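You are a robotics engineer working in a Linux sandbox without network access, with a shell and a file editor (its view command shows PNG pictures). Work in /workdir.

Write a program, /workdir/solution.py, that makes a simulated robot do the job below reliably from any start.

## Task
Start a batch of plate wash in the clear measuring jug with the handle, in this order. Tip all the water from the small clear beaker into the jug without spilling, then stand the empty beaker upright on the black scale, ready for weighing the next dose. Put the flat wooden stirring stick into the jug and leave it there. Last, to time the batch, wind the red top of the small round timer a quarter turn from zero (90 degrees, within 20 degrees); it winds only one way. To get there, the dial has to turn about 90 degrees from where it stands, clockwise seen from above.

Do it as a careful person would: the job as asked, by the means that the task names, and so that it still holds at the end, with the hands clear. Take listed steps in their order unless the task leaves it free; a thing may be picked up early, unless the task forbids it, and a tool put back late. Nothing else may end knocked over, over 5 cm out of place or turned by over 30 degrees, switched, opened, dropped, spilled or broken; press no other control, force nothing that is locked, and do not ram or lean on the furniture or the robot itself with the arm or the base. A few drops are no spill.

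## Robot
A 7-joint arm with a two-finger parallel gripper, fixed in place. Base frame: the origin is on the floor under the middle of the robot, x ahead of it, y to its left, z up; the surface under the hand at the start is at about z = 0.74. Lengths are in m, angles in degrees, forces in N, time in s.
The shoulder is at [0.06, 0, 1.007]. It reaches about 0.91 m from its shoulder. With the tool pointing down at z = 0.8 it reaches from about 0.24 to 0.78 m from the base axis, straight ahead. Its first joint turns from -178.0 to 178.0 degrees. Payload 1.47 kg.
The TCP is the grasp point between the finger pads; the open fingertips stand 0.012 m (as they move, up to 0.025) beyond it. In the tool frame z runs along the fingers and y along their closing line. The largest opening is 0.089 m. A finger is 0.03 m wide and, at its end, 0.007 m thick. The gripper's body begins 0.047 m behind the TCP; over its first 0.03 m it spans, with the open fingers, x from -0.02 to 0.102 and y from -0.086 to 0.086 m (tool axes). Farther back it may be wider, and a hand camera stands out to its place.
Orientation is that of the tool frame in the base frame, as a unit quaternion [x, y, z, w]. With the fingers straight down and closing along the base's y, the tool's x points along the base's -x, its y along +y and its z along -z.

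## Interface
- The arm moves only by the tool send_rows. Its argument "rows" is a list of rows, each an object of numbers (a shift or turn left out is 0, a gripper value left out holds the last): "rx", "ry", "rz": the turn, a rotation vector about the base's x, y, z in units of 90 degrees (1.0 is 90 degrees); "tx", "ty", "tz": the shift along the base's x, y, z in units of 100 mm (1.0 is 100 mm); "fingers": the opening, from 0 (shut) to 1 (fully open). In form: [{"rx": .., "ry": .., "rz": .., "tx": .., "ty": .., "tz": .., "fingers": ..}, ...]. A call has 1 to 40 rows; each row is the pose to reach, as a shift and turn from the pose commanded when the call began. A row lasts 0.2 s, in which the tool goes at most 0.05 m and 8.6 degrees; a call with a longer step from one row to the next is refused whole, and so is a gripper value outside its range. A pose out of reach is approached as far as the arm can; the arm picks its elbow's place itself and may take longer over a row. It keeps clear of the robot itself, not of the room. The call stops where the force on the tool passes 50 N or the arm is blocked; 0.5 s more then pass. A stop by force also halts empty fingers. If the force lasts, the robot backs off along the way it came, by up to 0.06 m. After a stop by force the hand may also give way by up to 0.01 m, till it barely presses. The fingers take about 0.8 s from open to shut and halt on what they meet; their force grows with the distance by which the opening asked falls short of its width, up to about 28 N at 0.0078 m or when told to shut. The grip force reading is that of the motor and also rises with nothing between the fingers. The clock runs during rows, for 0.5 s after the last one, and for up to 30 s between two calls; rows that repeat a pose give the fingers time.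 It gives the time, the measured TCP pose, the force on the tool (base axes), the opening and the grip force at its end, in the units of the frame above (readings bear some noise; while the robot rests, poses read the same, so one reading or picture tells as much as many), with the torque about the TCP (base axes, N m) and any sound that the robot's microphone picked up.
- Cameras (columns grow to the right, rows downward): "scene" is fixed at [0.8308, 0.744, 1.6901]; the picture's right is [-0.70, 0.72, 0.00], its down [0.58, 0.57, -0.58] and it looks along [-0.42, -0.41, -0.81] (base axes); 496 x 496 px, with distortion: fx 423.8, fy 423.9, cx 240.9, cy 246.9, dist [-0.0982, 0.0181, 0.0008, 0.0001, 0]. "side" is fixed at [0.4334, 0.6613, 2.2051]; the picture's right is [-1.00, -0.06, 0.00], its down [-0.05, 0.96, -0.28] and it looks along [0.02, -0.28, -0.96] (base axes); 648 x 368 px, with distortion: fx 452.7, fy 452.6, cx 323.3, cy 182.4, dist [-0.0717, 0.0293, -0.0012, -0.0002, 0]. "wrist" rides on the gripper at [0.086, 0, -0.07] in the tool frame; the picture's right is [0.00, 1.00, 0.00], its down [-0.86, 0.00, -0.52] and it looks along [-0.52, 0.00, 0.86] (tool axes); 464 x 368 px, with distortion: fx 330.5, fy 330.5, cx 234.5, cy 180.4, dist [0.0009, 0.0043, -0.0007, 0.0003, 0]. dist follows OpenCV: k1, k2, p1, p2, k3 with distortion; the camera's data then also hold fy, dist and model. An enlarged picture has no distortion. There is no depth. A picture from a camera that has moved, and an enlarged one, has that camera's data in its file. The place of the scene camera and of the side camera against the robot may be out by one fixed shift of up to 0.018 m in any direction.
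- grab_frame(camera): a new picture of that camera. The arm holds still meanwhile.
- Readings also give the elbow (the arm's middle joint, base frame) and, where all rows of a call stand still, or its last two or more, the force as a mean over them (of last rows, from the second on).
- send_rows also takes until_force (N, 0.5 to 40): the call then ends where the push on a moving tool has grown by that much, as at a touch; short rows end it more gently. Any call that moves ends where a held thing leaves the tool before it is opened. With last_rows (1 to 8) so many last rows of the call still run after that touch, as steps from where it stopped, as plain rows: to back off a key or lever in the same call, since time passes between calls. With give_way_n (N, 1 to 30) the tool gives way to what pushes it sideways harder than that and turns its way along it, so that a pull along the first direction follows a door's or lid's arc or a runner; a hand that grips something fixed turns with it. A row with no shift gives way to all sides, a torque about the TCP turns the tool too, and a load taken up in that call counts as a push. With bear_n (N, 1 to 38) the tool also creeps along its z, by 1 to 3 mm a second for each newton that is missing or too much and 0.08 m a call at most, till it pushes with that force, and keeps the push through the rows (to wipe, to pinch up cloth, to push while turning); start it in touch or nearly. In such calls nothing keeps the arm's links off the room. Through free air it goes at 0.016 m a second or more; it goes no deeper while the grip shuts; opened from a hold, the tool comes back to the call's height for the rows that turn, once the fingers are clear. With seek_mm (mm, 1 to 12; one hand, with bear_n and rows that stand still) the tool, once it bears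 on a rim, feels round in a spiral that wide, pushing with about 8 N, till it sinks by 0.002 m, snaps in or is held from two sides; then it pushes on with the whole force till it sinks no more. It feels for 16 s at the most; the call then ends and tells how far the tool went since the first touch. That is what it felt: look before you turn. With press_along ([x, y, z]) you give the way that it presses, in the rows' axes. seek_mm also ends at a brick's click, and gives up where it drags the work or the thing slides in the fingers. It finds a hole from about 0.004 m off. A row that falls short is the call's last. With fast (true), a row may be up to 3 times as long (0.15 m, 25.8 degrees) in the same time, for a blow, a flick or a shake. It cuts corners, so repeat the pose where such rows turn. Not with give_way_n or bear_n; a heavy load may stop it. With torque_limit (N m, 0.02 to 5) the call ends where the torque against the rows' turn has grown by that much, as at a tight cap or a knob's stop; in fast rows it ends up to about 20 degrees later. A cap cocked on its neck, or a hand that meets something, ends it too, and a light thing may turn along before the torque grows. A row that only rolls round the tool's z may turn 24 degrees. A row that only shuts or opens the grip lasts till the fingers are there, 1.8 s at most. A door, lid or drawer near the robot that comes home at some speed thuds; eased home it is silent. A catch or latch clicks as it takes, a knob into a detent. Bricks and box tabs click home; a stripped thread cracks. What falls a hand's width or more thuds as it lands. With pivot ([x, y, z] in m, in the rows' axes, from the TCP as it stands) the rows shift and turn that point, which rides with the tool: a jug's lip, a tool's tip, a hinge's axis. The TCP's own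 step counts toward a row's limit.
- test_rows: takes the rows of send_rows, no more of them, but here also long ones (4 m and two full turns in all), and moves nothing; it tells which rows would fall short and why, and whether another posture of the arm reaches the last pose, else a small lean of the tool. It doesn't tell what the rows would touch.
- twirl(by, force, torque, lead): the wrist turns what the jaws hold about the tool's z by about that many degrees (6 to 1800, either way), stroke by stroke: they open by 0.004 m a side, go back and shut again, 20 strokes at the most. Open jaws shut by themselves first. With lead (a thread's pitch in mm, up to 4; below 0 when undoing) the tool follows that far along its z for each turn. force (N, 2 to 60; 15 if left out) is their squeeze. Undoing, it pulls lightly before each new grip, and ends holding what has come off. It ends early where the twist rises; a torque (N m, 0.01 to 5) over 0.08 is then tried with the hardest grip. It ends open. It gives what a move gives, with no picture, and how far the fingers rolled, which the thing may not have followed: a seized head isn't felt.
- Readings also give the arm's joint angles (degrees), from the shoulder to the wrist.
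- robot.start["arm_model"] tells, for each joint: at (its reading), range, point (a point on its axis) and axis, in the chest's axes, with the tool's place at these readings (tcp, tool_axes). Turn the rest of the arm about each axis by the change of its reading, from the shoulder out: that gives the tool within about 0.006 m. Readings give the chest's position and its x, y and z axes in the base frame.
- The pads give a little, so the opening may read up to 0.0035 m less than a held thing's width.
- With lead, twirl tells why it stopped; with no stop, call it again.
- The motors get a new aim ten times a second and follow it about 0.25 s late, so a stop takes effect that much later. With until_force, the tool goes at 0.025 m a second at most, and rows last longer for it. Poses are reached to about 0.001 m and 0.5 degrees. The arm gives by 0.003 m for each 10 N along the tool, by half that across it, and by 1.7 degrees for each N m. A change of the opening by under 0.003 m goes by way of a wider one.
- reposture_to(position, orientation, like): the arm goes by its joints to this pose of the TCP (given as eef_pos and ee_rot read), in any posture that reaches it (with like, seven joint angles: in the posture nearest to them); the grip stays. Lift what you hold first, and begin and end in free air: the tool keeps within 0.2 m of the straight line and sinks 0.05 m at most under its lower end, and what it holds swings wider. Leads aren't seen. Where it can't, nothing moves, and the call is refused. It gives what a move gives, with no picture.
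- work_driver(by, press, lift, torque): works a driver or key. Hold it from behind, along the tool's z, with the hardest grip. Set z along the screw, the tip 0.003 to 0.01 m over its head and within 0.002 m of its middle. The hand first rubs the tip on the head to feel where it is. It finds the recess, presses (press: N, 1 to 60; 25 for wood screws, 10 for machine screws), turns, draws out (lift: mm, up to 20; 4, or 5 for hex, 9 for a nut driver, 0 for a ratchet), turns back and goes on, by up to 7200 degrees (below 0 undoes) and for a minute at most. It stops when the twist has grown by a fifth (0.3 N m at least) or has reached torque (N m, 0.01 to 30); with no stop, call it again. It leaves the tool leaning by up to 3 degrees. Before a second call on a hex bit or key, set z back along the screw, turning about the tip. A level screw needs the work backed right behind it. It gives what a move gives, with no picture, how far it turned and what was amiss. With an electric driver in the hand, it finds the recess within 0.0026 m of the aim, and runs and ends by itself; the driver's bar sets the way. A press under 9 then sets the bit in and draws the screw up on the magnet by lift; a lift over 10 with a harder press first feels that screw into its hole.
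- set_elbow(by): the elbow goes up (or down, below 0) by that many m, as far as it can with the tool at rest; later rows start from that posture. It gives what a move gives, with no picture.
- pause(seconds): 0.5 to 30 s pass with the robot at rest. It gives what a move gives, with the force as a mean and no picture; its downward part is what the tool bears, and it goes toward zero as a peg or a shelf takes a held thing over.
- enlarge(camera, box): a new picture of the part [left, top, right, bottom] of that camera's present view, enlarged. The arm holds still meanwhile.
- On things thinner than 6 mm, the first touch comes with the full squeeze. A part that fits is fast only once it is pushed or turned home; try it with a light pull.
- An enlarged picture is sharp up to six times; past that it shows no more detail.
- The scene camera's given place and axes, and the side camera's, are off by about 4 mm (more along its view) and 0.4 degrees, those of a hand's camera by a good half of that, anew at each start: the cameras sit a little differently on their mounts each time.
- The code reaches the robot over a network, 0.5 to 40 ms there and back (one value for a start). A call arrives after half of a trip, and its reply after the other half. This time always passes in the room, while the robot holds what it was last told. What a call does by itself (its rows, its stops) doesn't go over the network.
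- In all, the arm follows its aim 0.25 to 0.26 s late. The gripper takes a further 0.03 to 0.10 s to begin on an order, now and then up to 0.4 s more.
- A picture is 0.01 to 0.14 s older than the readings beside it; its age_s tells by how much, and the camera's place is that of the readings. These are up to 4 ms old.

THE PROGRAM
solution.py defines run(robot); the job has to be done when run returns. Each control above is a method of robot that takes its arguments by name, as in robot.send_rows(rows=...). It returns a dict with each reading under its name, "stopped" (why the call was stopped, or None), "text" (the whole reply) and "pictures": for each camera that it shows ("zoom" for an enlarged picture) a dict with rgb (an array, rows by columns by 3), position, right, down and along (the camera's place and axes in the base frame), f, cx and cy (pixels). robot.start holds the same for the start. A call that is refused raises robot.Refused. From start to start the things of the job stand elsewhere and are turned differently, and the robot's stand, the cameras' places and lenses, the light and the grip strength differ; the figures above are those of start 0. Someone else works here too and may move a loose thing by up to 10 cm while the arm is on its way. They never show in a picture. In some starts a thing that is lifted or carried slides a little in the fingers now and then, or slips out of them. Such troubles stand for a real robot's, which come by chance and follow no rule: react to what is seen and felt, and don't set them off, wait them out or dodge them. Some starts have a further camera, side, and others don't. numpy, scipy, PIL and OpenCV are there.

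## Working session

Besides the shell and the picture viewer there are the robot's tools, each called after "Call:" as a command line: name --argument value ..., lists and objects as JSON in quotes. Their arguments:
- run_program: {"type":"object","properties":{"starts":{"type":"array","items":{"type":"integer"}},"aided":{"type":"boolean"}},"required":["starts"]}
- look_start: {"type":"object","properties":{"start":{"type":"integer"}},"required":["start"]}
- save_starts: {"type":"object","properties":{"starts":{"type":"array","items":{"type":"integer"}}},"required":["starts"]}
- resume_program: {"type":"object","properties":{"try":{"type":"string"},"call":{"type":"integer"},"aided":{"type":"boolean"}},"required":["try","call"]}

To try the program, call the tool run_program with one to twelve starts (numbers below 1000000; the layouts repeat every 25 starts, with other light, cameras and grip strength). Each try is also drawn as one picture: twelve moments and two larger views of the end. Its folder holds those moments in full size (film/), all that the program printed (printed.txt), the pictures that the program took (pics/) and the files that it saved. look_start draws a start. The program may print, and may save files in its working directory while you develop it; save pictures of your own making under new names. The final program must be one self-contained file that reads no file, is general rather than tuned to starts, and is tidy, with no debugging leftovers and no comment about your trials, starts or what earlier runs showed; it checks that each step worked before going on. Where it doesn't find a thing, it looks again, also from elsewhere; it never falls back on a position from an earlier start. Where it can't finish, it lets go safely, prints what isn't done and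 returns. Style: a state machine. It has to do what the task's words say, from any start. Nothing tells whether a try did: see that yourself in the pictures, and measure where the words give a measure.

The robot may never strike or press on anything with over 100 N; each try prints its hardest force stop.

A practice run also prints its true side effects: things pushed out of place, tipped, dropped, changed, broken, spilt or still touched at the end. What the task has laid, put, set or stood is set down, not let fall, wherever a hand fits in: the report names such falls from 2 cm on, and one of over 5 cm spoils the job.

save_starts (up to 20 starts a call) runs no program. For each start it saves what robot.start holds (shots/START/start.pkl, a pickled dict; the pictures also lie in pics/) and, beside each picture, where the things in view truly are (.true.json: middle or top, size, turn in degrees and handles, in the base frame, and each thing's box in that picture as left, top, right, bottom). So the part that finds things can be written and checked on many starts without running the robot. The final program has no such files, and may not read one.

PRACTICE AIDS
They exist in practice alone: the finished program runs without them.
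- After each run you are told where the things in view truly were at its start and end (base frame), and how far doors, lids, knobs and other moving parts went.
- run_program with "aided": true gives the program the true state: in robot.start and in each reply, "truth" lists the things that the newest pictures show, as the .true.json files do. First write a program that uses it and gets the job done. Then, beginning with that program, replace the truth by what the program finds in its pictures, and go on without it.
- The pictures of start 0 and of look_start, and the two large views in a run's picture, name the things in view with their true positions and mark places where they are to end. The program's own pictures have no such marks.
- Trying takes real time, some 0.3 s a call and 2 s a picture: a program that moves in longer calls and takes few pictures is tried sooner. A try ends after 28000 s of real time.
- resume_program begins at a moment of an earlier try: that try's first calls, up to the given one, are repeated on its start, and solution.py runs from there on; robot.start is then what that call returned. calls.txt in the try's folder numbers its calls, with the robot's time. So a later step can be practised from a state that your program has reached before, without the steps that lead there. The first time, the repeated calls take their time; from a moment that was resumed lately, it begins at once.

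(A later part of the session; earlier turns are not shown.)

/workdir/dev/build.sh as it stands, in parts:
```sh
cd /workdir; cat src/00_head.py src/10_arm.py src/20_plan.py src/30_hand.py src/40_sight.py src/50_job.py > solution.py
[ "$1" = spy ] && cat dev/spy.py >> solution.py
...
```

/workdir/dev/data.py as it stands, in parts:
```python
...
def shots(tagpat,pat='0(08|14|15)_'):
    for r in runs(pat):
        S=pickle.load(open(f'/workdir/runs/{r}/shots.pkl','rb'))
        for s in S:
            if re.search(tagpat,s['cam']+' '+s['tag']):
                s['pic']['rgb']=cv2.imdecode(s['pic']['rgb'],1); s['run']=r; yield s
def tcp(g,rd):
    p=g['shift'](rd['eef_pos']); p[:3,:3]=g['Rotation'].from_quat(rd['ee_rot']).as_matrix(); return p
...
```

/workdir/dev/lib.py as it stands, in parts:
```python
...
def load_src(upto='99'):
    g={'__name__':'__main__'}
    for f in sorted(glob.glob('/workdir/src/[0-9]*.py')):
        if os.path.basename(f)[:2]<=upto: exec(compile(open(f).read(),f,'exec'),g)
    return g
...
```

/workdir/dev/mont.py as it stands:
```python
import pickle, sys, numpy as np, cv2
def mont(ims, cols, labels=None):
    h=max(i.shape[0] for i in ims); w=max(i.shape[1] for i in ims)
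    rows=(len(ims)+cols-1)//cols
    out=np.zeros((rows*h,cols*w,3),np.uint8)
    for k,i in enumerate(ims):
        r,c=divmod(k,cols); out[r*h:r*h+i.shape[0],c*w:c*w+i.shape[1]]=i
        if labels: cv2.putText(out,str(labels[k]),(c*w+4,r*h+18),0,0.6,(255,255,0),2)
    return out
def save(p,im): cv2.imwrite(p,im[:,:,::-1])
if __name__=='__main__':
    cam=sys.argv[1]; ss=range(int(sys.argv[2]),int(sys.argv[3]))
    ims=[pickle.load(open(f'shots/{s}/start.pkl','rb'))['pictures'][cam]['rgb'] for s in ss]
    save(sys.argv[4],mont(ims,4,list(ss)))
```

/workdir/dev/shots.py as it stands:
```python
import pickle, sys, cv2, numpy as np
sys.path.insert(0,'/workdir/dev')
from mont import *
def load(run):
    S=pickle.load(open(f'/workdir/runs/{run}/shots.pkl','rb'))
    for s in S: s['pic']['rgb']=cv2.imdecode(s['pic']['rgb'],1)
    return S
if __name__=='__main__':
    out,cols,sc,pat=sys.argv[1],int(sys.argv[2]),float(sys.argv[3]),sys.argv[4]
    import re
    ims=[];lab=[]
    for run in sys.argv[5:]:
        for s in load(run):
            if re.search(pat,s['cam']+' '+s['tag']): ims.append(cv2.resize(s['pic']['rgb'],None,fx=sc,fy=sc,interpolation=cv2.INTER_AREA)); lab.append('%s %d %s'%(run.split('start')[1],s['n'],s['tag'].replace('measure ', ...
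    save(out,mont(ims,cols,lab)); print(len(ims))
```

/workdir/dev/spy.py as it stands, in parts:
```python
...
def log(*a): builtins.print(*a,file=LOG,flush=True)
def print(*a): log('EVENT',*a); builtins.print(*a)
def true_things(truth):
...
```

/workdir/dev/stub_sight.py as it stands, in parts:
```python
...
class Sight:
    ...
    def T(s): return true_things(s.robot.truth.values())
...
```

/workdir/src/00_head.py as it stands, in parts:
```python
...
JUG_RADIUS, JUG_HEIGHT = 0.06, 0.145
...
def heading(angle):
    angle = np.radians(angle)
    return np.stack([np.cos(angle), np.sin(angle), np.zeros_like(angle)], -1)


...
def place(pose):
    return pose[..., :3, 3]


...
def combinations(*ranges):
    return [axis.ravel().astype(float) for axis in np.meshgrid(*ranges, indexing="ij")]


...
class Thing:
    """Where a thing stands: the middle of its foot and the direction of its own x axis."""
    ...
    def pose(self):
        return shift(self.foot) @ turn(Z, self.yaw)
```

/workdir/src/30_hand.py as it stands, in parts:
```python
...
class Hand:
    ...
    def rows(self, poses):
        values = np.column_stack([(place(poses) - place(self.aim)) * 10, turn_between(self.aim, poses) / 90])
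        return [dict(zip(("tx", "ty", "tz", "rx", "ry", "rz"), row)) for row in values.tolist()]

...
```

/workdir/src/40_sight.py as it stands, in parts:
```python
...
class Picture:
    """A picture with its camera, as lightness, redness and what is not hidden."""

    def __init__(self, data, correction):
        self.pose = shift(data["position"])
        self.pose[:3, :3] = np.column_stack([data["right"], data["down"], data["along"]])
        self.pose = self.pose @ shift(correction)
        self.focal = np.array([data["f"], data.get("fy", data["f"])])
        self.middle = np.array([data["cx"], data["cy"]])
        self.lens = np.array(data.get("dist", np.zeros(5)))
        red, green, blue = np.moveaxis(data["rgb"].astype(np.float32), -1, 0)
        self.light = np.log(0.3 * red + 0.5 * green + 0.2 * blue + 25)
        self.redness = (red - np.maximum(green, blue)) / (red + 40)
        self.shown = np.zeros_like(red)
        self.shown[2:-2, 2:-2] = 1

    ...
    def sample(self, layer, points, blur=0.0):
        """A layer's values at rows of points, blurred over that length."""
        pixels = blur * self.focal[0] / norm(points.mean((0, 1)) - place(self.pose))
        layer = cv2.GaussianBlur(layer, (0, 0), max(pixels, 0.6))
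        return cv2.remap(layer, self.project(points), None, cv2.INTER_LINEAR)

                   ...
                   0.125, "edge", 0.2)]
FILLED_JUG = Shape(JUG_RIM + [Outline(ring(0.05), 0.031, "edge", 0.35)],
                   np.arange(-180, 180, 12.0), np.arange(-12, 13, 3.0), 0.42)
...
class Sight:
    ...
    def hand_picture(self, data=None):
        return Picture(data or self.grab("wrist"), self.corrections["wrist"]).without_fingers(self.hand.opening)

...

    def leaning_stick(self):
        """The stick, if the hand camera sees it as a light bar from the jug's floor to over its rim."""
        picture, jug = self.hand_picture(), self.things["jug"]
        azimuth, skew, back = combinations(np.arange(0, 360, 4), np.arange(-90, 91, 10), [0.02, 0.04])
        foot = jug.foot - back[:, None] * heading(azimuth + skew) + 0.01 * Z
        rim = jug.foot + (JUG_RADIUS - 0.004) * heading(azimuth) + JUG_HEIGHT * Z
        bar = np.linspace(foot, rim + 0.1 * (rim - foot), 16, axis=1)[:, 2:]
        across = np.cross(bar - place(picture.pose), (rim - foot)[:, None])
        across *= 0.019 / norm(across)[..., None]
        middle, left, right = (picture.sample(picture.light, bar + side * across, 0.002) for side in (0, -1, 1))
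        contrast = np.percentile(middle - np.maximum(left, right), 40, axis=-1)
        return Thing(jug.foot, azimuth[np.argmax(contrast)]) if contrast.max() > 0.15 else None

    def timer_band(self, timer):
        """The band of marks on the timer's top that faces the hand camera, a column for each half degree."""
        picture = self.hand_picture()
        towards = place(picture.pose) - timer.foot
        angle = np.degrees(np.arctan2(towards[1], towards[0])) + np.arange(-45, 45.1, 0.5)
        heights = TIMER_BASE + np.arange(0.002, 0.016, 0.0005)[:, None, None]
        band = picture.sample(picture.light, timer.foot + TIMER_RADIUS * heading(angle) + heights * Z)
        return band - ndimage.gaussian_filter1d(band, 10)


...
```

Call:
run_program --starts '[0,1]' --aided true

```text
start 0: the program ran to its end; ended at 318 s after 160 calls; force stops 0; side effects: none; picture: runs/016_start0/film.png
truly, at the start (base frame, m): lab beaker middle [0.588, 0.216, 0.787], turned 56.0 degrees; measuring jug middle [0.393, 0.672, 0.812], turned -179.0 degrees; bench scale pan top [0.718, 0.368, 0.758], turned -45.0 degrees; stirring stick middle [0.509, 0.358, 0.742], turned -136.0 degrees; dial middle [0.647, 0.005, 0.788], turned to 0.0 degrees (shut 0.0, open 355.0)
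truly, at the end (base frame, m): lab beaker middle [0.716, 0.369, 0.805], turned 142.0 degrees; measuring jug middle [0.393, 0.671, 0.812], turned -179.0 degrees; bench scale pan top [0.718, 0.368, 0.758], turned -45.0 degrees; stirring stick middle [0.389, 0.652, 0.857], turned -137.0 degrees; dial middle [0.647, 0.005, 0.788], turned to 0.0 degrees (shut 0.0, open 355.0); timer middle [0.647, 0.005, 0.757], turned 21.0 degrees
truly, parts that move: dial turns from 0 (shut) to 355 (open) degrees: 0 at the start, 0 to 0 on the way, 0 at the end; bench scale tare button slides from 0 (shut) to 2 (open) mm: -0 at the start, -0 to -0 on the way, -0 at the end; plate cleaner flip lid turns from 0 (shut) to 140 (open) degrees: 125 at the start, 125 to 125 on the way, 125 at the end
take_stick: there is no safe way to grip the stick
take_stick: there is no safe way to grip the stick
take_stick: there is no safe way to grip the stick
take_stick: there is no safe way to grip the stick
take_stick: there is no safe way to grip the stick
take_stick: there is no safe way to grip the stick
Not done: putting the stick into the jug; winding the timer

start 1: the program ran to its end; ended at 250 s after 118 calls; force stops 0; side effects: none; picture: runs/016_start1/film.png
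truly, at the start (base frame, m): lab beaker middle [0.505, 0.009, 0.787], turned 110.0 degrees; measuring jug middle [0.723, 0.421, 0.812], turned -8.0 degrees; bench scale pan top [0.768, 0.02, 0.758], turned -90.0 degrees; stirring stick middle [0.493, 0.238, 0.742], turned 27.0 degrees; dial middle [0.744, -0.14, 0.788], turned to 0.0 degrees (shut 0.0, open 355.0)
truly, at the end (base frame, m): lab beaker middle [0.771, 0.021, 0.805], turned -129.0 degrees; measuring jug middle [0.723, 0.421, 0.812], turned -8.0 degrees; bench scale pan top [0.768, 0.02, 0.758], turned -90.0 degrees; stirring stick middle [0.732, 0.436, 0.848], turned 29.0 degrees; dial middle [0.746, -0.141, 0.788], turned to 91.0 degrees (shut 0.0, open 355.0); timer middle [0.746, -0.141, 0.757], turned -82.0 degrees; bench scale tare button middle [0.664, -0.035, 0.759], slid to -0.0 (shut 0.0, open 0.002); plate cleaner cap middle [0.97, -0.23, 0.971], turned -75.0 degrees; bench scale middle [0.75, 0.02, 0.749], turned -90.0 degrees; plate cleaner bottle middle [0.97, -0.23, 0.858], turned -75.0 degrees
truly, parts that move: dial turns from 0 (shut) to 355 (open) degrees: 0 at the start, 0 to 91.6 on the way, 91 at the end; bench scale tare button slides from 0 (shut) to 2 (open) mm: -0 at the start, -0 to -0 on the way, -0 at the end
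The job is done.
```

```bash
cd /workdir && cut -c1-190 runs/016_start0/log.txt | grep -v '^   [0-9]* repos' | head -210
```

```text
STATE survey
   1 send_ 0.8 [0.3843, 0.258, 1.2263] [-0.09, 0.18, -0.09] [0.01, -0.01, 0.03] 0.0888 0.1 [38, -4, 1, 78, 0, 106, -142]   
     > survey/find timer/candidates timer ['[0, 1, 0] 0'] 0.7s
        search s 0.55 seen 1.00 q 0.80 d 0 | s -0.13 seen 0.58 q 0.03 d 180
     > survey/find timer/spot timer [0, 1, 0] 0 0.0s
     > survey/find jug/candidates jug ['[1, 3, 0] 179', '[4, -838, 0] 179'] 8.0s
        search s 0.41 seen 1.00 q 0.66 d 0 | s -0.08 seen 0.53 q 0.10 d 164
     > survey/find jug/spot jug [1, 3, 0] 2 0.8s
     > survey/find scale/candidates scale ['[2, 4, 0] -45', '[241, -351, 0] -45', '[-638, -163, 0] -45'] 12.3s
        search s 0.43 seen 1.00 q 0.68 d 3 | s 0.03 seen 0.71 q 0.29 d 181
     > survey/find scale/spot scale [-1, 3, 0] 0 1.0s
     > survey/find stick/candidates stick ['[0, 3, 0] -44', '[428, -415, 0] -44', '[426, -254, 0] -44'] 14.1s
        search s 0.64 seen 1.00 q 0.89 d 1 | s -0.06 seen 1.00 q 0.19 d 112
     > survey/find stick/spot stick [-1, 2, 0] 0 1.4s
     > survey/align_fixed_cameras {'scene': [2.1, 5.7, 14.5], 'wrist': [-0.6, -1.0, 2.2], 'side': [5.3, -5.4, 5.7]} 1.7s
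STATE take_beaker
     > take_beaker/find beaker/candidates beaker ['[0, 0, 0] -56', '[-186, -149, 0] -56', '[-212, -373, 0] -56'] 2.9s
        search s 0.41 seen 1.00 q 0.66 d 1 | s -0.06 seen 1.00 q 0.19 d 97
     > take_beaker/find beaker/spot beaker [-1, -1, 0] 4 0.3s
     > take_beaker/take_beaker cost 0.67 5.2s
        search s 0.38 seen 1.00 q 0.63 d 1 | s 0.05 seen 0.34 q 0.39 d 105
     > take_beaker/close_in beaker/spot beaker [-1, 0, 0] 4 0.3s
   33 send_ 82.7 [0.5714, 0.2564, 0.8689] [0.2, 0.1, -1.0] [-0.01, 0.0, 0.04] 0.0888 0.1 [47, 45, -1, 82, -52, 89, 132]   
        search s 0.41 seen 1.00 q 0.66 d 0 | s 0.03 seen 0.46 q 0.32 d 83
     > take_beaker/close_in beaker/spot beaker [-1, -1, 0] 4 0.2s
   35 send_ 86.3 [0.5849, 0.2239, 0.8089] [0.1, -0.6, 0.2] [-0.04, -0.03, -0.03] 0.0888 0.0 [44, 48, -2, 86, -54, 82, 136]   
        search s 0.23 seen 0.56 q 0.65 d 3 | s 0.01 seen 0.03 q 0.50 d 110
     > take_beaker/close_in beaker/spot beaker [-3, -3, 0] 109 0.2s
   37 send_ 88.1 [0.5855, 0.2232, 0.8091] [0.02, 0.11, 0.16] [-0.05, 0.0, 0.0] 0.0703 27.3 [44, 48, -2, 86, -54, 82, 136]   
   38 send_ 91.5 [0.5855, 0.2233, 0.9917] [0.6, 0.1, -2.7] [0.03, -0.02, -0.01] 0.0703 27.5 [46, 32, -3, 83, -52, 93, 122]   
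STATE pour
     > pour/beaker_grip ('change', array([ 1., -0., -2.]), array([0., 3., 0.]), 'err', array([1., 1., 2.]), 'tilt', np.float64(3.0), 0) 1.8s
     > pour/pour cost 0.53 0.3s
   40 send_ 98.2 [0.3551, 0.6911, 0.9871] [0.1, -0.4, -2.0] [-0.02, 0.01, 0.0] 0.0703 27.9 [67, 41, 16, 74, -75, 58, 98]   
        search s 0.26 seen 1.00 q 0.51 d 3 | s -0.07 seen 1.00 q 0.18 d 126
     > pour/has_moved jug (False, '[1, 3, 0] 2') 0.6s
     > pour/beaker_grip ('change', array([-1., -0.,  2.]), array([0., 0., 0.]), 'err', array([0., 1., 0.]), 'tilt', np.float64(0.0), 3) 2.5s
   43 send_ 104.5 [0.3485, 0.6929, 0.9753] [0.1, 0.4, -3.2] [-0.06, -0.04, -0.01] 0.0703 27.3 [47, 40, 32, 78, -44, 40, 89]   
        search s 0.24 seen 1.00 q 0.49 d 3 | s -0.11 seen 0.87 q 0.13 d 141
     > pour/has_moved jug (False, '[1, 3, 0] 2') 0.6s
     > pour/beaker_grip ('change', array([-1., -1., -0.]), array([ 0., -3.,  0.]), 'err', array([-2.,  1.,  2.]), 'tilt', np.float64(42.0), 42) 2.1s
   46 send_ 112.4 [0.3602, 0.6869, 0.9488] [-0.3, 0.1, -1.8] [-0.05, -0.04, -0.01] 0.0703 27.6 [26, 50, 52, 82, -24, 30, 78]   
   47 send_ 117.5 [0.3863, 0.6775, 0.952] [0.4, 0.7, -0.8] [0.02, -0.01, -0.02] 0.0703 26.8 [12, 74, 74, 76, -8, 37, 65]   
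   48 pause 120.0 [0.3858, 0.6776, 0.9521] [-0.2, 0.08, -0.95] [0.0, -0.05, 0.01] 0.0703 27.4 [12, 74, 74, 76, -8, 37, 65]   
   49 pause 122.5 [0.3858, 0.6776, 0.9521] [-0.01, -0.09, -0.95] [-0.01, 0.0, 0.01] 0.0703 27.4 [12, 74, 74, 76, -8, 37, 65]   
   50 send_ 127.2 [0.3562, 0.6894, 0.9892] [-0.2, -0.8, -1.7] [0.01, 0.0, 0.01] 0.0703 27.3 [69, 40, 14, 76, -78, 58, 101]   
STATE stand
     > stand/beaker_grip ('change', array([0., 2., 0.]), array([ 0.,  0., -0.]), 'err', array([-0., -0.,  1.]), 'tilt', np.float64(0.0), 0) 2.6s
     > stand/stand cost 0.03 0.1s
   52 send_ 134.0 [0.6646, 0.3441, 0.9894] [0.6, 0.3, -1.4] [0.0, 0.03, 0.03] 0.0703 26.7 [30, 22, -4, 101, -107, 8, 113]   
        search s 0.32 seen 1.00 q 0.57 d 4 | s -0.09 seen 0.91 q 0.15 d 101
     > stand/has_moved scale (False, '[-1, 3, 0] 0') 1.4s
     > stand/beaker_grip ('change', array([-4., -1.,  2.]), array([ 0., -3., -0.]), 'err', array([ 1.,  2., -1.]), 'tilt', np.float64(3.0), 0) 2.6s
   55 send_ 140.3 [0.7067, 0.3676, 0.879] [0.3, -0.2, -0.3] [0.0, 0.01, 0.01] 0.0703 27.5 [24, 40, 6, 89, -134, 18, 137]   
        search s 0.07 seen 1.00 q 0.32 d 3 | s 0.04 seen 1.00 q 0.29 d 35
        search s 0.02 seen 1.00 q 0.27 d 7 | s -0.03 seen 0.45 q 0.18 d 174
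        search s 0.01 seen 0.04 q 0.42 d 124 | s 0.01 seen 0.04 q 0.41 d 123
     > stand/has_moved scale (False, '[-1, 3, 0] 0') 3.7s
     > stand/beaker_grip ('change', array([-0.,  0.,  0.]), array([-0., -0.,  0.]), 'err', array([ 1.,  2., -1.]), 'tilt', np.float64(0.0), 3) 2.9s
   60 send_ 148.4 [0.7069, 0.3675, 0.8524] [0.3, 0.1, -1.5] [-0.04, 0.01, -0.03] 0.0703 27.2 [24, 43, 8, 89, -138, 20, 140]   
   61 send_ 151.8 [0.7068, 0.3676, 0.8286] [-0.7, 0.5, 0.4] [-0.03, 0.04, 0.01] 0.0703 27.1 [24, 46, 8, 88, -141, 22, 143]  stopped in row 15: the force on the tool changed by as much as was
   62 send_ 152.8 [0.7064, 0.3673, 0.8284] [0.25, -0.28, 0.07] [0.02, 0.02, 0.03] 0.0891 0.0 [24, 46, 8, 88, -141, 22, 143]   
   63 send_ 154.9 [0.6638, 0.3543, 0.8711] [-0.8, 0.7, 0.5] [0.01, 0.02, 0.01] 0.0891 0.1 [24, 34, 8, 101, -140, 23, 144]   
   64 send_ 156.8 [0.636, 0.3381, 0.9997] [-0.5, 0.2, 0.2] [-0.03, -0.02, 0.01] 0.0891 0.0 [25, 16, 4, 108, -118, 13, 123]   
   65 send_ 157.5 [0.6362, 0.3383, 0.9996] [0.19, -0.23, 0.09] [0.05, 0.01, -0.01] 0.0891 0.1 [25, 16, 5, 108, -118, 13, 123]   
STATE check_beaker
        search s 0.42 seen 1.00 q 0.67 d 1 | s 0.01 seen 0.48 q 0.27 d 182
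     > check_beaker/find scale/spot scale [0, 3, 0] 0 1.2s
        search s 0.36 seen 1.00 q 0.61 d 2 | s -0.05 seen 1.00 q 0.20 d 58
     > check_beaker/find beaker/spot beaker [3, 2, 0] 8 0.3s
STATE take_stick
        search s 0.39 seen 1.00 q 0.64 d 2 | s -0.06 seen 0.34 q 0.08 d 179
     > take_stick/find jug/spot jug [1, 1, 0] -1 0.7s
        search s 0.64 seen 1.00 q 0.89 d 1 | s -0.07 seen 1.00 q 0.18 d 128
     > take_stick/find stick/spot stick [0, 3, 0] 0 1.5s
     > take_stick/take_stick cost 3.03 1.0s
   74 send_ 172.6 [0.4755, 0.3332, 1.0674] [0.1, 0.11, 0.04] [-0.02, 0.01, 0.0] 0.0501 0.0 [39, -10, 0, 121, 0, 40, 0]   
        search s 0.30 seen 0.42 q 0.95 d 2 | s 0.15 seen 0.76 q 0.44 d 109
     > take_stick/close_in stick/spot stick [-1, 0, 0] 0 1.2s
   77 send_ 182.6 [0.4401, 0.2924, 0.8252] [-0.5, 0.6, -1.0] [0.02, -0.01, 0.03] 0.0501 0.2 [37, 14, 0, 125, 0, 41, -6]   
        search s 0.29 seen 0.44 q 0.92 d 3 | s 0.04 seen 0.27 q 0.39 d 119
     > take_stick/close_in stick/spot stick [0, 0, 0] -0 1.4s
   79 send_ 186.5 [0.4403, 0.2922, 0.7732] [-0.3, 0.0, 0.8] [-0.03, 0.03, -0.02] 0.0501 0.0 [37, 20, 0, 126, -1, 33, -6]   
        search s 0.29 seen 0.45 q 0.89 d 4 | s 0.19 seen 0.50 q 0.63 d 86
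     > take_stick/close_in stick/spot stick [0, -1, 0] 0 1.2s
   81 send_ 189.7 [0.4408, 0.2923, 0.763] [0.3, -0.2, 0.7] [-0.01, -0.04, 0.02] 0.0501 0.1 [37, 22, 1, 126, -1, 32, -6]  stopped in row 8: the force on the tool changed by as much as was ask
   82 send_ 190.8 [0.4408, 0.2924, 0.7654] [0.1, 0.6, 0.0] [-0.03, -0.01, -0.01] 0.0501 0.0 [37, 21, 1, 126, -1, 32, -6]   
   83 send_ 191.9 [0.4399, 0.2916, 0.7654] [0.04, -0.23, -0.15] [0.01, -0.02, -0.04] 0.022 27.8 [37, 21, 1, 127, -1, 32, -6]   
   84 send_ 193.1 [0.4399, 0.2916, 0.7654] [-0.12, 0.37, 0.05] [0.0, -0.04, 0.01] 0.022 28.0 [37, 21, 1, 127, -1, 32, -6]   
   85 send_ 196.4 [0.4404, 0.2928, 0.9571] [-0.2, -0.3, 0.0] [0.0, -0.01, 0.01] 0.022 27.6 [36, 3, 2, 116, 0, 62, -6]   
STATE put_stick
     > put_stick/lean cost 1.03 0.2s
   86 send_ 201.1 [0.3536, 0.5897, 1.115] [0.5, -0.4, 0.6] [-0.04, 0.01, 0.0] 0.022 27.8 [30, 34, 16, 82, 82, 86, 35]   
        search s 0.28 seen 1.00 q 0.53 d 3 | s -0.06 seen 0.64 q 0.16 d 161
     > put_stick/has_moved jug (False, '[1, 1, 0] -1') 0.8s
   88 send_ 207.0 [0.3573, 0.5927, 0.9998] [-0.5, -0.1, -0.6] [0.0, -0.02, 0.02] 0.022 27.7 [30, 44, 16, 83, 80, 84, 24]   
        search s 0.28 seen 1.00 q 0.53 d 3 | s -0.07 seen 0.61 q 0.14 d 177
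     > put_stick/has_moved jug (False, '[1, 1, 0] -1') 0.7s
   90 send_ 210.4 [0.365, 0.5999, 0.9481] [0.7, 1.5, 0.3] [0.04, -0.07, -0.01] 0.022 27.5 [31, 51, 16, 80, 80, 83, 21]   
   91 send_ 212.1 [0.3656, 0.5997, 0.9411] [1.0, 0.3, 0.7] [0.08, -0.1, -0.07] 0.022 27.0 [31, 52, 16, 79, 79, 83, 20]  stopped in row 6: the force on the tool changed by as much as was aske
   92 send_ 213.4 [0.3653, 0.5996, 0.9416] [0.37, 0.22, 0.11] [0.0, 0.01, 0.03] 0.075 0.1 [31, 52, 16, 79, 79, 83, 21]   
   93 send_ 215.4 [0.3986, 0.5626, 0.9623] [0.2, -0.7, 0.2] [0.0, 0.01, 0.02] 0.075 0.0 [27, 50, 15, 79, 77, 88, 23]   
   94 send_ 217.1 [0.3915, 0.549, 1.0605] [-0.8, 0.3, 0.4] [-0.02, 0.02, 0.02] 0.075 0.0 [24, 38, 17, 83, 78, 89, 30]   
   95 send_ 218.0 [0.3915, 0.549, 1.061] [0.05, 0.05, -0.35] [0.01, 0.02, 0.04] 0.0889 0.1 [24, 39, 17, 83, 78, 89, 30]   
STATE check_stick
        search s 0.36 seen 1.00 q 0.61 d 2 | s -0.07 seen 0.69 q 0.16 d 116
     > check_stick/find jug/spot jug [-1, 1, 0] -1 0.8s
     > check_stick/leaning_stick None 0.1s
     > check_stick/leaning_stick None 0.1s
STATE take_stick
        search s 0.36 seen 1.00 q 0.61 d 1 | s -0.05 seen 0.70 q 0.17 d 113
     > take_stick/find jug/spot jug [0, 2, 0] -1 0.7s
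     > take_stick/find stick/candidates stick ['[548, -709, -4] -43', '[546, -548, -4] -43', '[623, -633, -4] -43'] 12.8s
        search s 0.45 seen 1.00 q 0.70 d 45 | s 0.42 seen 1.00 q 0.67 d 0
     > take_stick/find stick/spot stick [581, -740, -4] -88 1.0s
     > take_stick/take_stick None 0.1s
EVENT take_stick: there is no safe way to grip the stick
STATE recover
   110 send_ 246.2 [0.8171, -0.0487, 1.1153] [-0.1, -0.5, -0.8] [0.02, 0.04, 0.02] 0.0889 0.1 [-3, 31, -1, 66, 0, 44, 0]   
   111 send_ 247.5 [0.7604, -0.0462, 1.115] [-0.6, 0.5, -0.3] [-0.01, -0.04, 0.02] 0.0889 0.1 [-3, 18, -1, 86, 0, 38, 0]   
   112 send_ 248.3 [0.7606, -0.0462, 1.1152] [-0.18, 0.29, -0.23] [0.0, 0.01, 0.0] 0.0889 0.1 [-3, 18, -1, 86, 0, 38, 0]   
STATE take_stick
        search s 0.37 seen 1.00 q 0.62 d 0 | s -0.06 seen 0.35 q 0.07 d 176
     > take_stick/find jug/spot jug [0, 2, 0] -1 1.0s
        search s 0.45 seen 1.00 q 0.70 d 1 | s 0.43 seen 1.00 q 0.68 d 46
     > take_stick/find stick/spot stick [580, -739, -4] -88 1.3s
     > take_stick/take_stick None 0.1s
EVENT take_stick: there is no safe way to grip the stick
STATE recover
   119 send_ 260.2 [0.7982, -0.0709, 1.0902] [0.4, -0.5, 0.6] [0.04, -0.01, -0.02] 0.0889 0.1 [-5, 23, 0, 90, 0, 20, 0]   
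   120 send_ 261.5 [0.749, -0.0667, 1.0895] [-0.1, 0.4, -0.8] [0.02, -0.01, 0.03] 0.0889 0.0 [-5, 13, 0, 104, 0, 15, 0]   
   121 send_ 262.2 [0.7494, -0.0668, 1.0898] [0.08, -0.23, 0.11] [0.0, 0.01, 0.01] 0.0889 0.0 [-5, 13, 0, 103, 1, 16, 0]   
STATE take_stick
        search s 0.37 seen 1.00 q 0.62 d 0 | s -0.06 seen 0.69 q 0.16 d 114
     > take_stick/find jug/spot jug [0, 2, 0] -1 1.0s
        search s 0.44 seen 1.00 q 0.69 d 5 | s 0.43 seen 1.00 q 0.68 d 42
     > take_stick/find stick/spot stick [579, -744, -4] -88 1.0s
     > take_stick/take_stick None 0.1s
EVENT take_stick: there is no safe way to grip the stick
STATE recover
   128 send_ 272.5 [0.797, -0.0706, 1.0895] [0.5, 0.7, -1.4] [-0.01, 0.01, -0.01] 0.0889 0.0 [-5, 22, 0, 90, 0, 19, 0]   
   129 send_ 273.9 [0.7501, -0.0651, 1.0897] [-0.9, -0.4, -0.4] [0.03, 0.01, 0.01] 0.0889 0.0 [-5, 13, 0, 103, 0, 16, 0]   
   130 send_ 274.7 [0.7503, -0.0652, 1.0896] [-0.11, -0.19, -0.15] [0.01, 0.02, 0.0] 0.0889 0.1 [-5, 13, 0, 103, 0, 16, 0]   
STATE take_stick
        search s 0.38 seen 1.00 q 0.63 d 1 | s -0.07 seen 0.58 q 0.13 d 135
     > take_stick/find jug/spot jug [-1, 2, 0] -1 0.9s
        search s 0.46 seen 1.00 q 0.71 d 1 | s 0.43 seen 1.00 q 0.68 d 43
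     > take_stick/find stick/spot stick [579, -746, -4] -88 1.0s
     > take_stick/take_stick None 0.1s
EVENT take_stick: there is no safe way to grip the stick
STATE recover
   137 send_ 286.9 [0.7961, -0.0744, 1.0897] [-0.6, 0.4, 0.7] [-0.01, -0.02, -0.03] 0.0889 0.0 [-5, 22, 0, 90, 0, 19, 0]   
   138 send_ 288.2 [0.7489, -0.0691, 1.0891] [0.3, 0.3, -0.8] [-0.01, -0.01, 0.03] 0.0889 0.2 [-5, 13, -1, 104, 0, 16, 0]   
   139 send_ 288.9 [0.7493, -0.069, 1.0894] [-0.18, 0.2, -0.23] [-0.01, 0.01, 0.0] 0.0889 0.1 [-5, 13, -1, 103, 0, 16, 0]   
STATE take_stick
        search s 0.36 seen 1.00 q 0.61 d 2 | s -0.04 seen 0.92 q 0.20 d 94
     > take_stick/find jug/spot jug [1, 2, 0] -1 1.0s
        search s 0.45 seen 1.00 q 0.70 d 2 | s 0.44 seen 1.00 q 0.69 d 46
     > take_stick/find stick/spot stick [579, -744, -4] -88 1.3s
     > take_stick/take_stick None 0.1s
EVENT take_stick: there is no safe way to grip the stick
STATE recover
   146 send_ 299.4 [0.7972, -0.0762, 1.0898] [0.0, -0.4, 0.3] [0.0, -0.01, -0.03] 0.0889 0.1 [-6, 22, 0, 90, 0, 20, -1]   
   147 send_ 300.7 [0.7485, -0.0713, 1.0895] [0.1, -0.4, 0.1] [0.02, -0.02, -0.03] 0.0889 0.0 [-6, 13, 0, 103, 1, 16, -1]   
   148 send_ 301.4 [0.7488, -0.0714, 1.0899] [0.07, 0.28, -0.18] [0.0, 0.01, 0.01] 0.0889 0.1 [-6, 13, 0, 103, 1, 16, -1]   
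STATE take_stick
        search s 0.35 seen 1.00 q 0.60 d 3 | s -0.06 seen 0.69 q 0.17 d 117
     > take_stick/find jug/spot jug [-2, 3, 0] -1 0.8s
        search s 0.45 seen 1.00 q 0.70 d 1 | s 0.44 seen 1.00 q 0.69 d 43
     > take_stick/find stick/spot stick [579, -745, -4] -88 1.4s
     > take_stick/take_stick None 0.1s
EVENT take_stick: there is no safe way to grip the stick
STATE recover
   155 send_ 311.6 [0.7954, -0.0742, 1.0878] [-0.1, -0.6, 0.6] [0.0, -0.02, -0.02] 0.0889 0.0 [-6, 22, 0, 91, 0, 19, 0]   
   156 send_ 313.1 [0.7486, -0.0695, 1.09] [0.3, 0.2, -0.1] [0.0, 0.01, 0.01] 0.0889 0.1 [-6, 13, 0, 103, 0, 16, 0]   
   157 send_ 313.8 [0.7487, -0.0694, 1.0903] [-0.11, -0.11, -0.34] [0.03, 0.0, 0.0] 0.0889 0.1 [-6, 13, 0, 103, 0, 16, 0]   
STATE give_up
   158 send_ 315.9 [0.7113, -0.0662, 1.1431] [-0.2, 0.4, -0.6] [0.01, 0.02, 0.04] 0.0889 0.0 [-6, 4, 0, 106, 0, 22, 0]   
   159 send_ 317.0 [0.6972, -0.0647, 1.1436] [0.1, -0.5, 0.5] [-0.01, -0.02, 0.0] 0.0889 0.1 [-6, 1, 0, 109, 0, 22, 0]   
   160 send_ 317.7 [0.6975, -0.0648, 1.1435] [-0.22, -0.17, 0.14] [-0.01, 0.0, 0.02] 0.0889 0.1 [-6, 1, 0, 109, 0, 22, 0]   
EVENT Not done: putting the stick into the jug; winding the timer
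wound 0.0
```

```bash
cd /workdir && python3 dev/shots.py dev/m.png 3 1 'leaning_stick' 016_start0 016_start1
```

```text
3
```

View /workdir/dev/m.png

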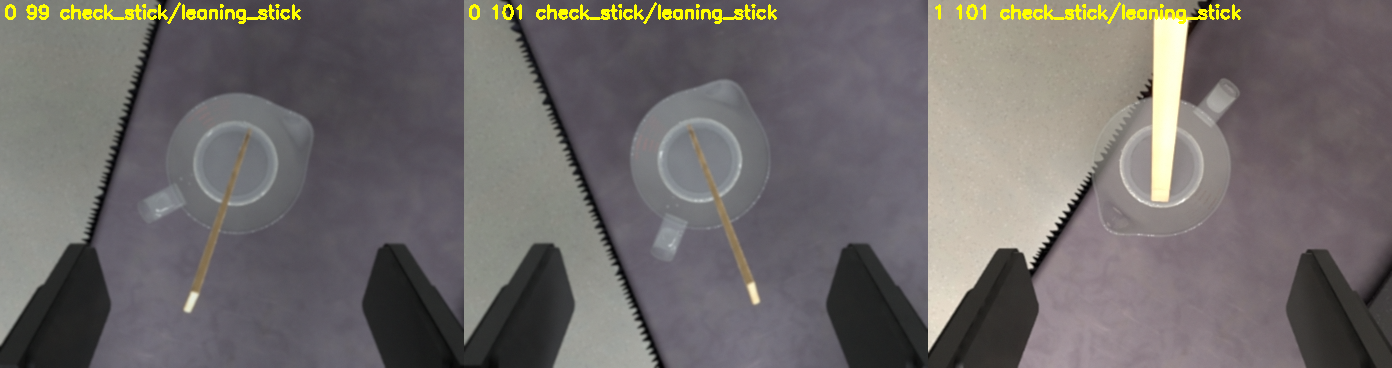

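```bash
cd /workdir && python3 - <<'EOF'
def sub(f, a, b, n=1):
    s=open(f).read()
    assert s.count(a)>=1, (f,a)
    open(f,'w').write(s.replace(a,b) if n==0 else s.replace(a,b,n))
v='src/40_sight.py'
sub(v,'''    """A picture with its camera, as lightness, redness and what is not hidden."""''','''    """A picture with its camera, as lightness, redness, warmth and what is not hidden."""''')
sub(v,'''        self.shown = np.zeros_like(red)
''','''        self.warmth = np.log((red + green + 50) / (2 * blue + 50))
        self.shown = np.zeros_like(red)
''')
s=open(v).read()
i=s.index("    def leaning_stick(self):"); j=s.index("    def timer_band(")
s=s[:i]+'''    def leaning_stick(self):
        """The stick, if the hand camera sees a light or brown bar from the jug's floor to over its rim."""
        picture, jug = self.hand_picture(), self.things["jug"]
        azimuth, skew, back = combinations(np.arange(0, 360, 3), np.arange(-75, 76, 7.5), [0.02, 0.04])
        foot = jug.foot - back[:, None] * heading(azimuth + skew) + 0.01 * Z
        rim = jug.foot + (JUG_RADIUS - 0.004) * heading(azimuth) + JUG_HEIGHT * Z
        bar = np.linspace(foot, rim + 0.25 * (rim - foot), 18, axis=1)[:, 2:]
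        across = np.cross(bar - place(picture.pose), (rim - foot)[:, None])
        across *= 0.019 / norm(across)[..., None]
        middle, left, right = (np.array([picture.sample(layer, bar + side * across, 0.001)
                                         for layer in (picture.light, 3 * picture.warmth)]) for side in (0, -1, 1))
        contrast = np.percentile((middle - np.maximum(left, right)).max(0), 30, axis=-1)
        self.last = contrast.max()
        return Thing(jug.foot, azimuth[np.argmax(contrast)]) if contrast.max() > 0.25 else None

'''+s[j:]
open(v,'w').write(s)
EOF
cd dev && cat >> data.py <<'EOF'
class H: pass
_C=pickle.load(open('/workdir/dev/corr.pkl','rb'))
def corr(run):
    if run not in _C: _C[run]=pickle.load(open(f'/workdir/runs/{run}/extra.pkl','rb'))['corrections']['wrist']
    return _C[run]
def sight(g,s):
    S=g['Sight'].__new__(g['Sight']); S.hand=H(); S.hand.opening=s['reading']['grip_width']; S.hand.pose=tcp(g,s['reading']); S.corrections={'wrist':np.array(corr(s['run']))}; S.grab=lambda c:s['pic']
    S.shapes=dict(g['SHAPES']); S.things=true_things(g,s['truth'].values()); return S
EOF
cat > t_lean.py <<'EOF'
from data import *
g=load_src('40'); R={True:[],False:[]}
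for s in shots('wrist (measure jug view|.*leaning_stick|.*spot jug)','0(08|1[4-9]|[2-9])'):
    S=sight(g,s); T=S.things; inside=g['norm']((T['stick'].foot-T['jug'].foot)[:2])<.06
    r=S.leaning_stick(); R[bool(inside)].append((round(float(S.last),2),s['run'][1:],s['n']))
print('inside',len(R[True]),sorted(R[True])[:25]); print('not',len(R[False]),sorted(R[False])[-6:])
EOF
export OPENBLAS_NUM_THREADS=1; python3 t_lean.py
cat > t_close.py <<'EOF'
from data import *
g=load_src('40'); 
for a in sys.argv[3:]: exec(a,g)
norm=g['norm']; rows={}
rng=np.random.default_rng(0)
for s in shots(sys.argv[1],sys.argv[2]):
    name=[n for n in g['SHAPES'] if n in s['tag'].split('/')[-1]][0]
    S=sight(g,s); TT=S.things; T=TT[name]; key=s['cam']+' '+s['tag'].replace('measure ','')
    if name=='beaker' and abs(T.foot[2]-.74)>.004 and abs(T.foot[2]-.758)>.004: continue
    shape=g['SHAPES'][name]
    if name=='jug':
        if norm((TT['beaker'].foot-TT['scale'].foot)[:2])<.1: key+=' wet'; shape=g['FILLED_JUG']
        if norm((TT['stick'].foot-T.foot)[:2])<.1: key+=' K'
    if name=='scale' and norm((TT['beaker'].foot-T.foot)[:2])<.1: key+=' B'
    P=S.hand_picture()
    t0=time.time(); F=g['search']([P],shape,g['shift'](T.foot+np.r_[rng.normal(0,.005,2),0]),.13,3); dt=time.time()-t0
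    lim=.014
    d=[norm(m.pose[:3,3]-T.foot) for m in F]; good=[F[i] for i in range(len(F)) if d[i]<lim]; bad=[F[i] for i in range(len(F)) if d[i]>=lim]
    if good:
        m=good[0]; p=m.pose; dy=g['wrap'](np.degrees(np.arctan2(p[1,0],p[0,0]))-T.yaw); sc=m.score; q=m.quality; seen=m.seen
        if name=='stick': dy=(dy+90)%180-90
        e=(p[:3,3]-T.foot)
    else: sc,dy,e,q,seen=-1,0,np.zeros(3),-1,0
    lo=.6 if 'view' in key or 'find' in key else .12
    rows.setdefault(key+(' up' if T.foot[2]>.75 else ''),[]).append((sc,max([m.score for m in bad],default=-1),norm(e)*1000,0 if name=='timer' else dy,seen,q,max([m.quality for m in bad if m.seen>lo],default=-1),s['run'][1:].replace('_start','/')+':%d'%s['n']))
for k,R in sorted(rows.items()):
    A=np.array([r[:7] for r in R]); print('%-26s n%3d true %.2f/%.2f q %.2f/%.2f seen %.2f| false %.2f q %.2f| margin %.2f| err %.1f/%.1f| yaw %.0f/%.0f|'%(k[6:],len(R),A[:,0].min(),np.median(A[:,0]),A[:,5].min(),np.median(A[:,5]),A[:,4].min(),A[:,1].max(),A[:,6].max(),(A[:,0]-A[:,1]).min(),np.median(A[:,2]),A[:,2].max(),np.median(abs(A[:,3])),abs(A[:,3]).max()),*[R[i][7] for i in np.argsort(A[:,5])[:2]])
EOF
(python3 t_close.py 'wrist (measure (beaker|timer|stick) (view|before)|at grasp)' '0(08|14)' > o1.txt &  python3 t_close.py 'wrist measure (jug|scale) view' '0(08|14|15)' > o2.txt; wait); cat o1.txt o2.txt
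```

```text
inside 22 [(0.23, '08_start1', 83), (0.24, '14_start17', 84), (0.34, '14_start6', 83), (0.37, '14_start3', 83), (0.39, '14_start9', 83), (0.4, '14_start2', 84), (0.4, '14_start5', 85), (0.45, '14_start11', 83), (0.48, '16_start1', 101), (0.52, '16_start1', 100), (0.7, '14_start12', 85), (0.87, '16_start0', 115), (0.89, '16_start0', 133), (0.89, '16_start0', 142), (0.89, '16_start0', 151), (0.9, '16_start0', 98), (0.91, '16_start0', 99), (0.91, '16_start0', 101), (0.91, '16_start0', 104), (0.91, '16_start0', 124), (0.97, '08_start0', 82), (0.99, '14_start19', 85)]
not 52 [(0.02, '15_start29', 19), (0.02, '15_start33', 16), (0.02, '15_start39', 16), (0.02, '15_start45', 18), (0.03, '08_start0', 6), (0.03, '16_start0', 18)]
at grasp beaker            n 18 true 0.18/0.23 q 0.53/0.62 seen 0.56| false 0.07 q 0.39| margin 0.16| err 2.8/3.5| yaw 6/164| 14/11:16 14/6:16
at grasp stick             n 18 true 0.09/0.32 q 0.79/0.92 seen 0.13| false 0.25 q 0.76| margin 0.00| err 0.8/10.2| yaw 0/2| 14/8:61 14/12:61
at grasp timer             n 15 true 0.18/0.23 q 0.43/0.48 seen 0.85| false 0.01 q 0.24| margin 0.18| err 6.5/8.2| yaw 0/0| 14/8:95 14/5:95
beaker before grasp        n 18 true 0.32/0.41 q 0.57/0.66 seen 1.00| false 0.13 q 0.55| margin 0.29| err 1.5/2.1| yaw 1/10| 14/19:15 14/9:14
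beaker before near         n 18 true 0.31/0.38 q 0.56/0.63 seen 0.92| false 0.07 q 0.62| margin 0.28| err 1.4/2.7| yaw 2/15| 14/3:12 08/3:12
beaker view                n 18 true 0.28/0.38 q 0.53/0.63 seen 1.00| false 0.08 q 0.34| margin 0.26| err 1.4/3.6| yaw 1/10| 14/9:10 08/5:11
beaker view up             n 15 true 0.20/0.28 q 0.45/0.53 seen 1.00| false -0.01 q 0.23| margin 0.22| err 2.4/3.7| yaw 5/78| 14/10:47 14/6:47
stick before grasp         n 18 true 0.31/0.50 q 0.87/0.91 seen 0.46| false 0.41 q 0.76| margin 0.07| err 0.6/2.3| yaw 0/1| 08/2:95 14/8:59
stick before near          n 18 true 0.30/0.64 q 0.81/0.90 seen 0.44| false 0.40 q 0.71| margin 0.15| err 0.9/3.3| yaw 0/0| 14/12:57 14/3:55
stick view                 n 36 true 0.57/0.63 q 0.82/0.88 seen 1.00| false 0.41 q 0.69| margin 0.19| err 1.1/2.1| yaw 0/1| 14/9:52 14/3:8
timer before grasp         n 15 true 0.30/0.37 q 0.55/0.62 seen 1.00| false 0.03 q 0.47| margin 0.26| err 0.6/1.9| yaw 0/0| 14/8:93 08/2:139
timer before near          n 15 true 0.50/0.56 q 0.75/0.81 seen 1.00| false 0.01 q 0.33| margin 0.50| err 0.8/2.1| yaw 0/0| 08/1:88 14/8:91
timer view                 n 33 true 0.50/0.59 q 0.75/0.84 seen 1.00| false 0.00 q -1.00| margin 0.50| err 1.0/2.1| yaw 0/0| 14/5:89 08/1:86
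jug view                   n 30 true 0.37/0.43 q 0.62/0.68 seen 1.00| false 0.01 q 0.24| margin 0.39| err 1.5/6.7| yaw 1/2| 15/45:18 14/8:7
jug view wet               n 17 true 0.34/0.41 q 0.59/0.66 seen 1.00| false -0.01 q 0.19| margin 0.35| err 1.5/3.0| yaw 1/2| 14/7:51 14/7:87
jug view wet K             n 12 true 0.22/0.35 q 0.47/0.60 seen 1.00| false 0.01 q 0.21| margin 0.25| err 1.4/2.6| yaw 1/72| 14/2:84 14/6:83
scale view                 n 30 true 0.35/0.43 q 0.60/0.68 seen 0.97| false 0.08 q 0.34| margin 0.29| err 1.0/4.2| yaw 0/0| 15/41:12 15/29:13
```

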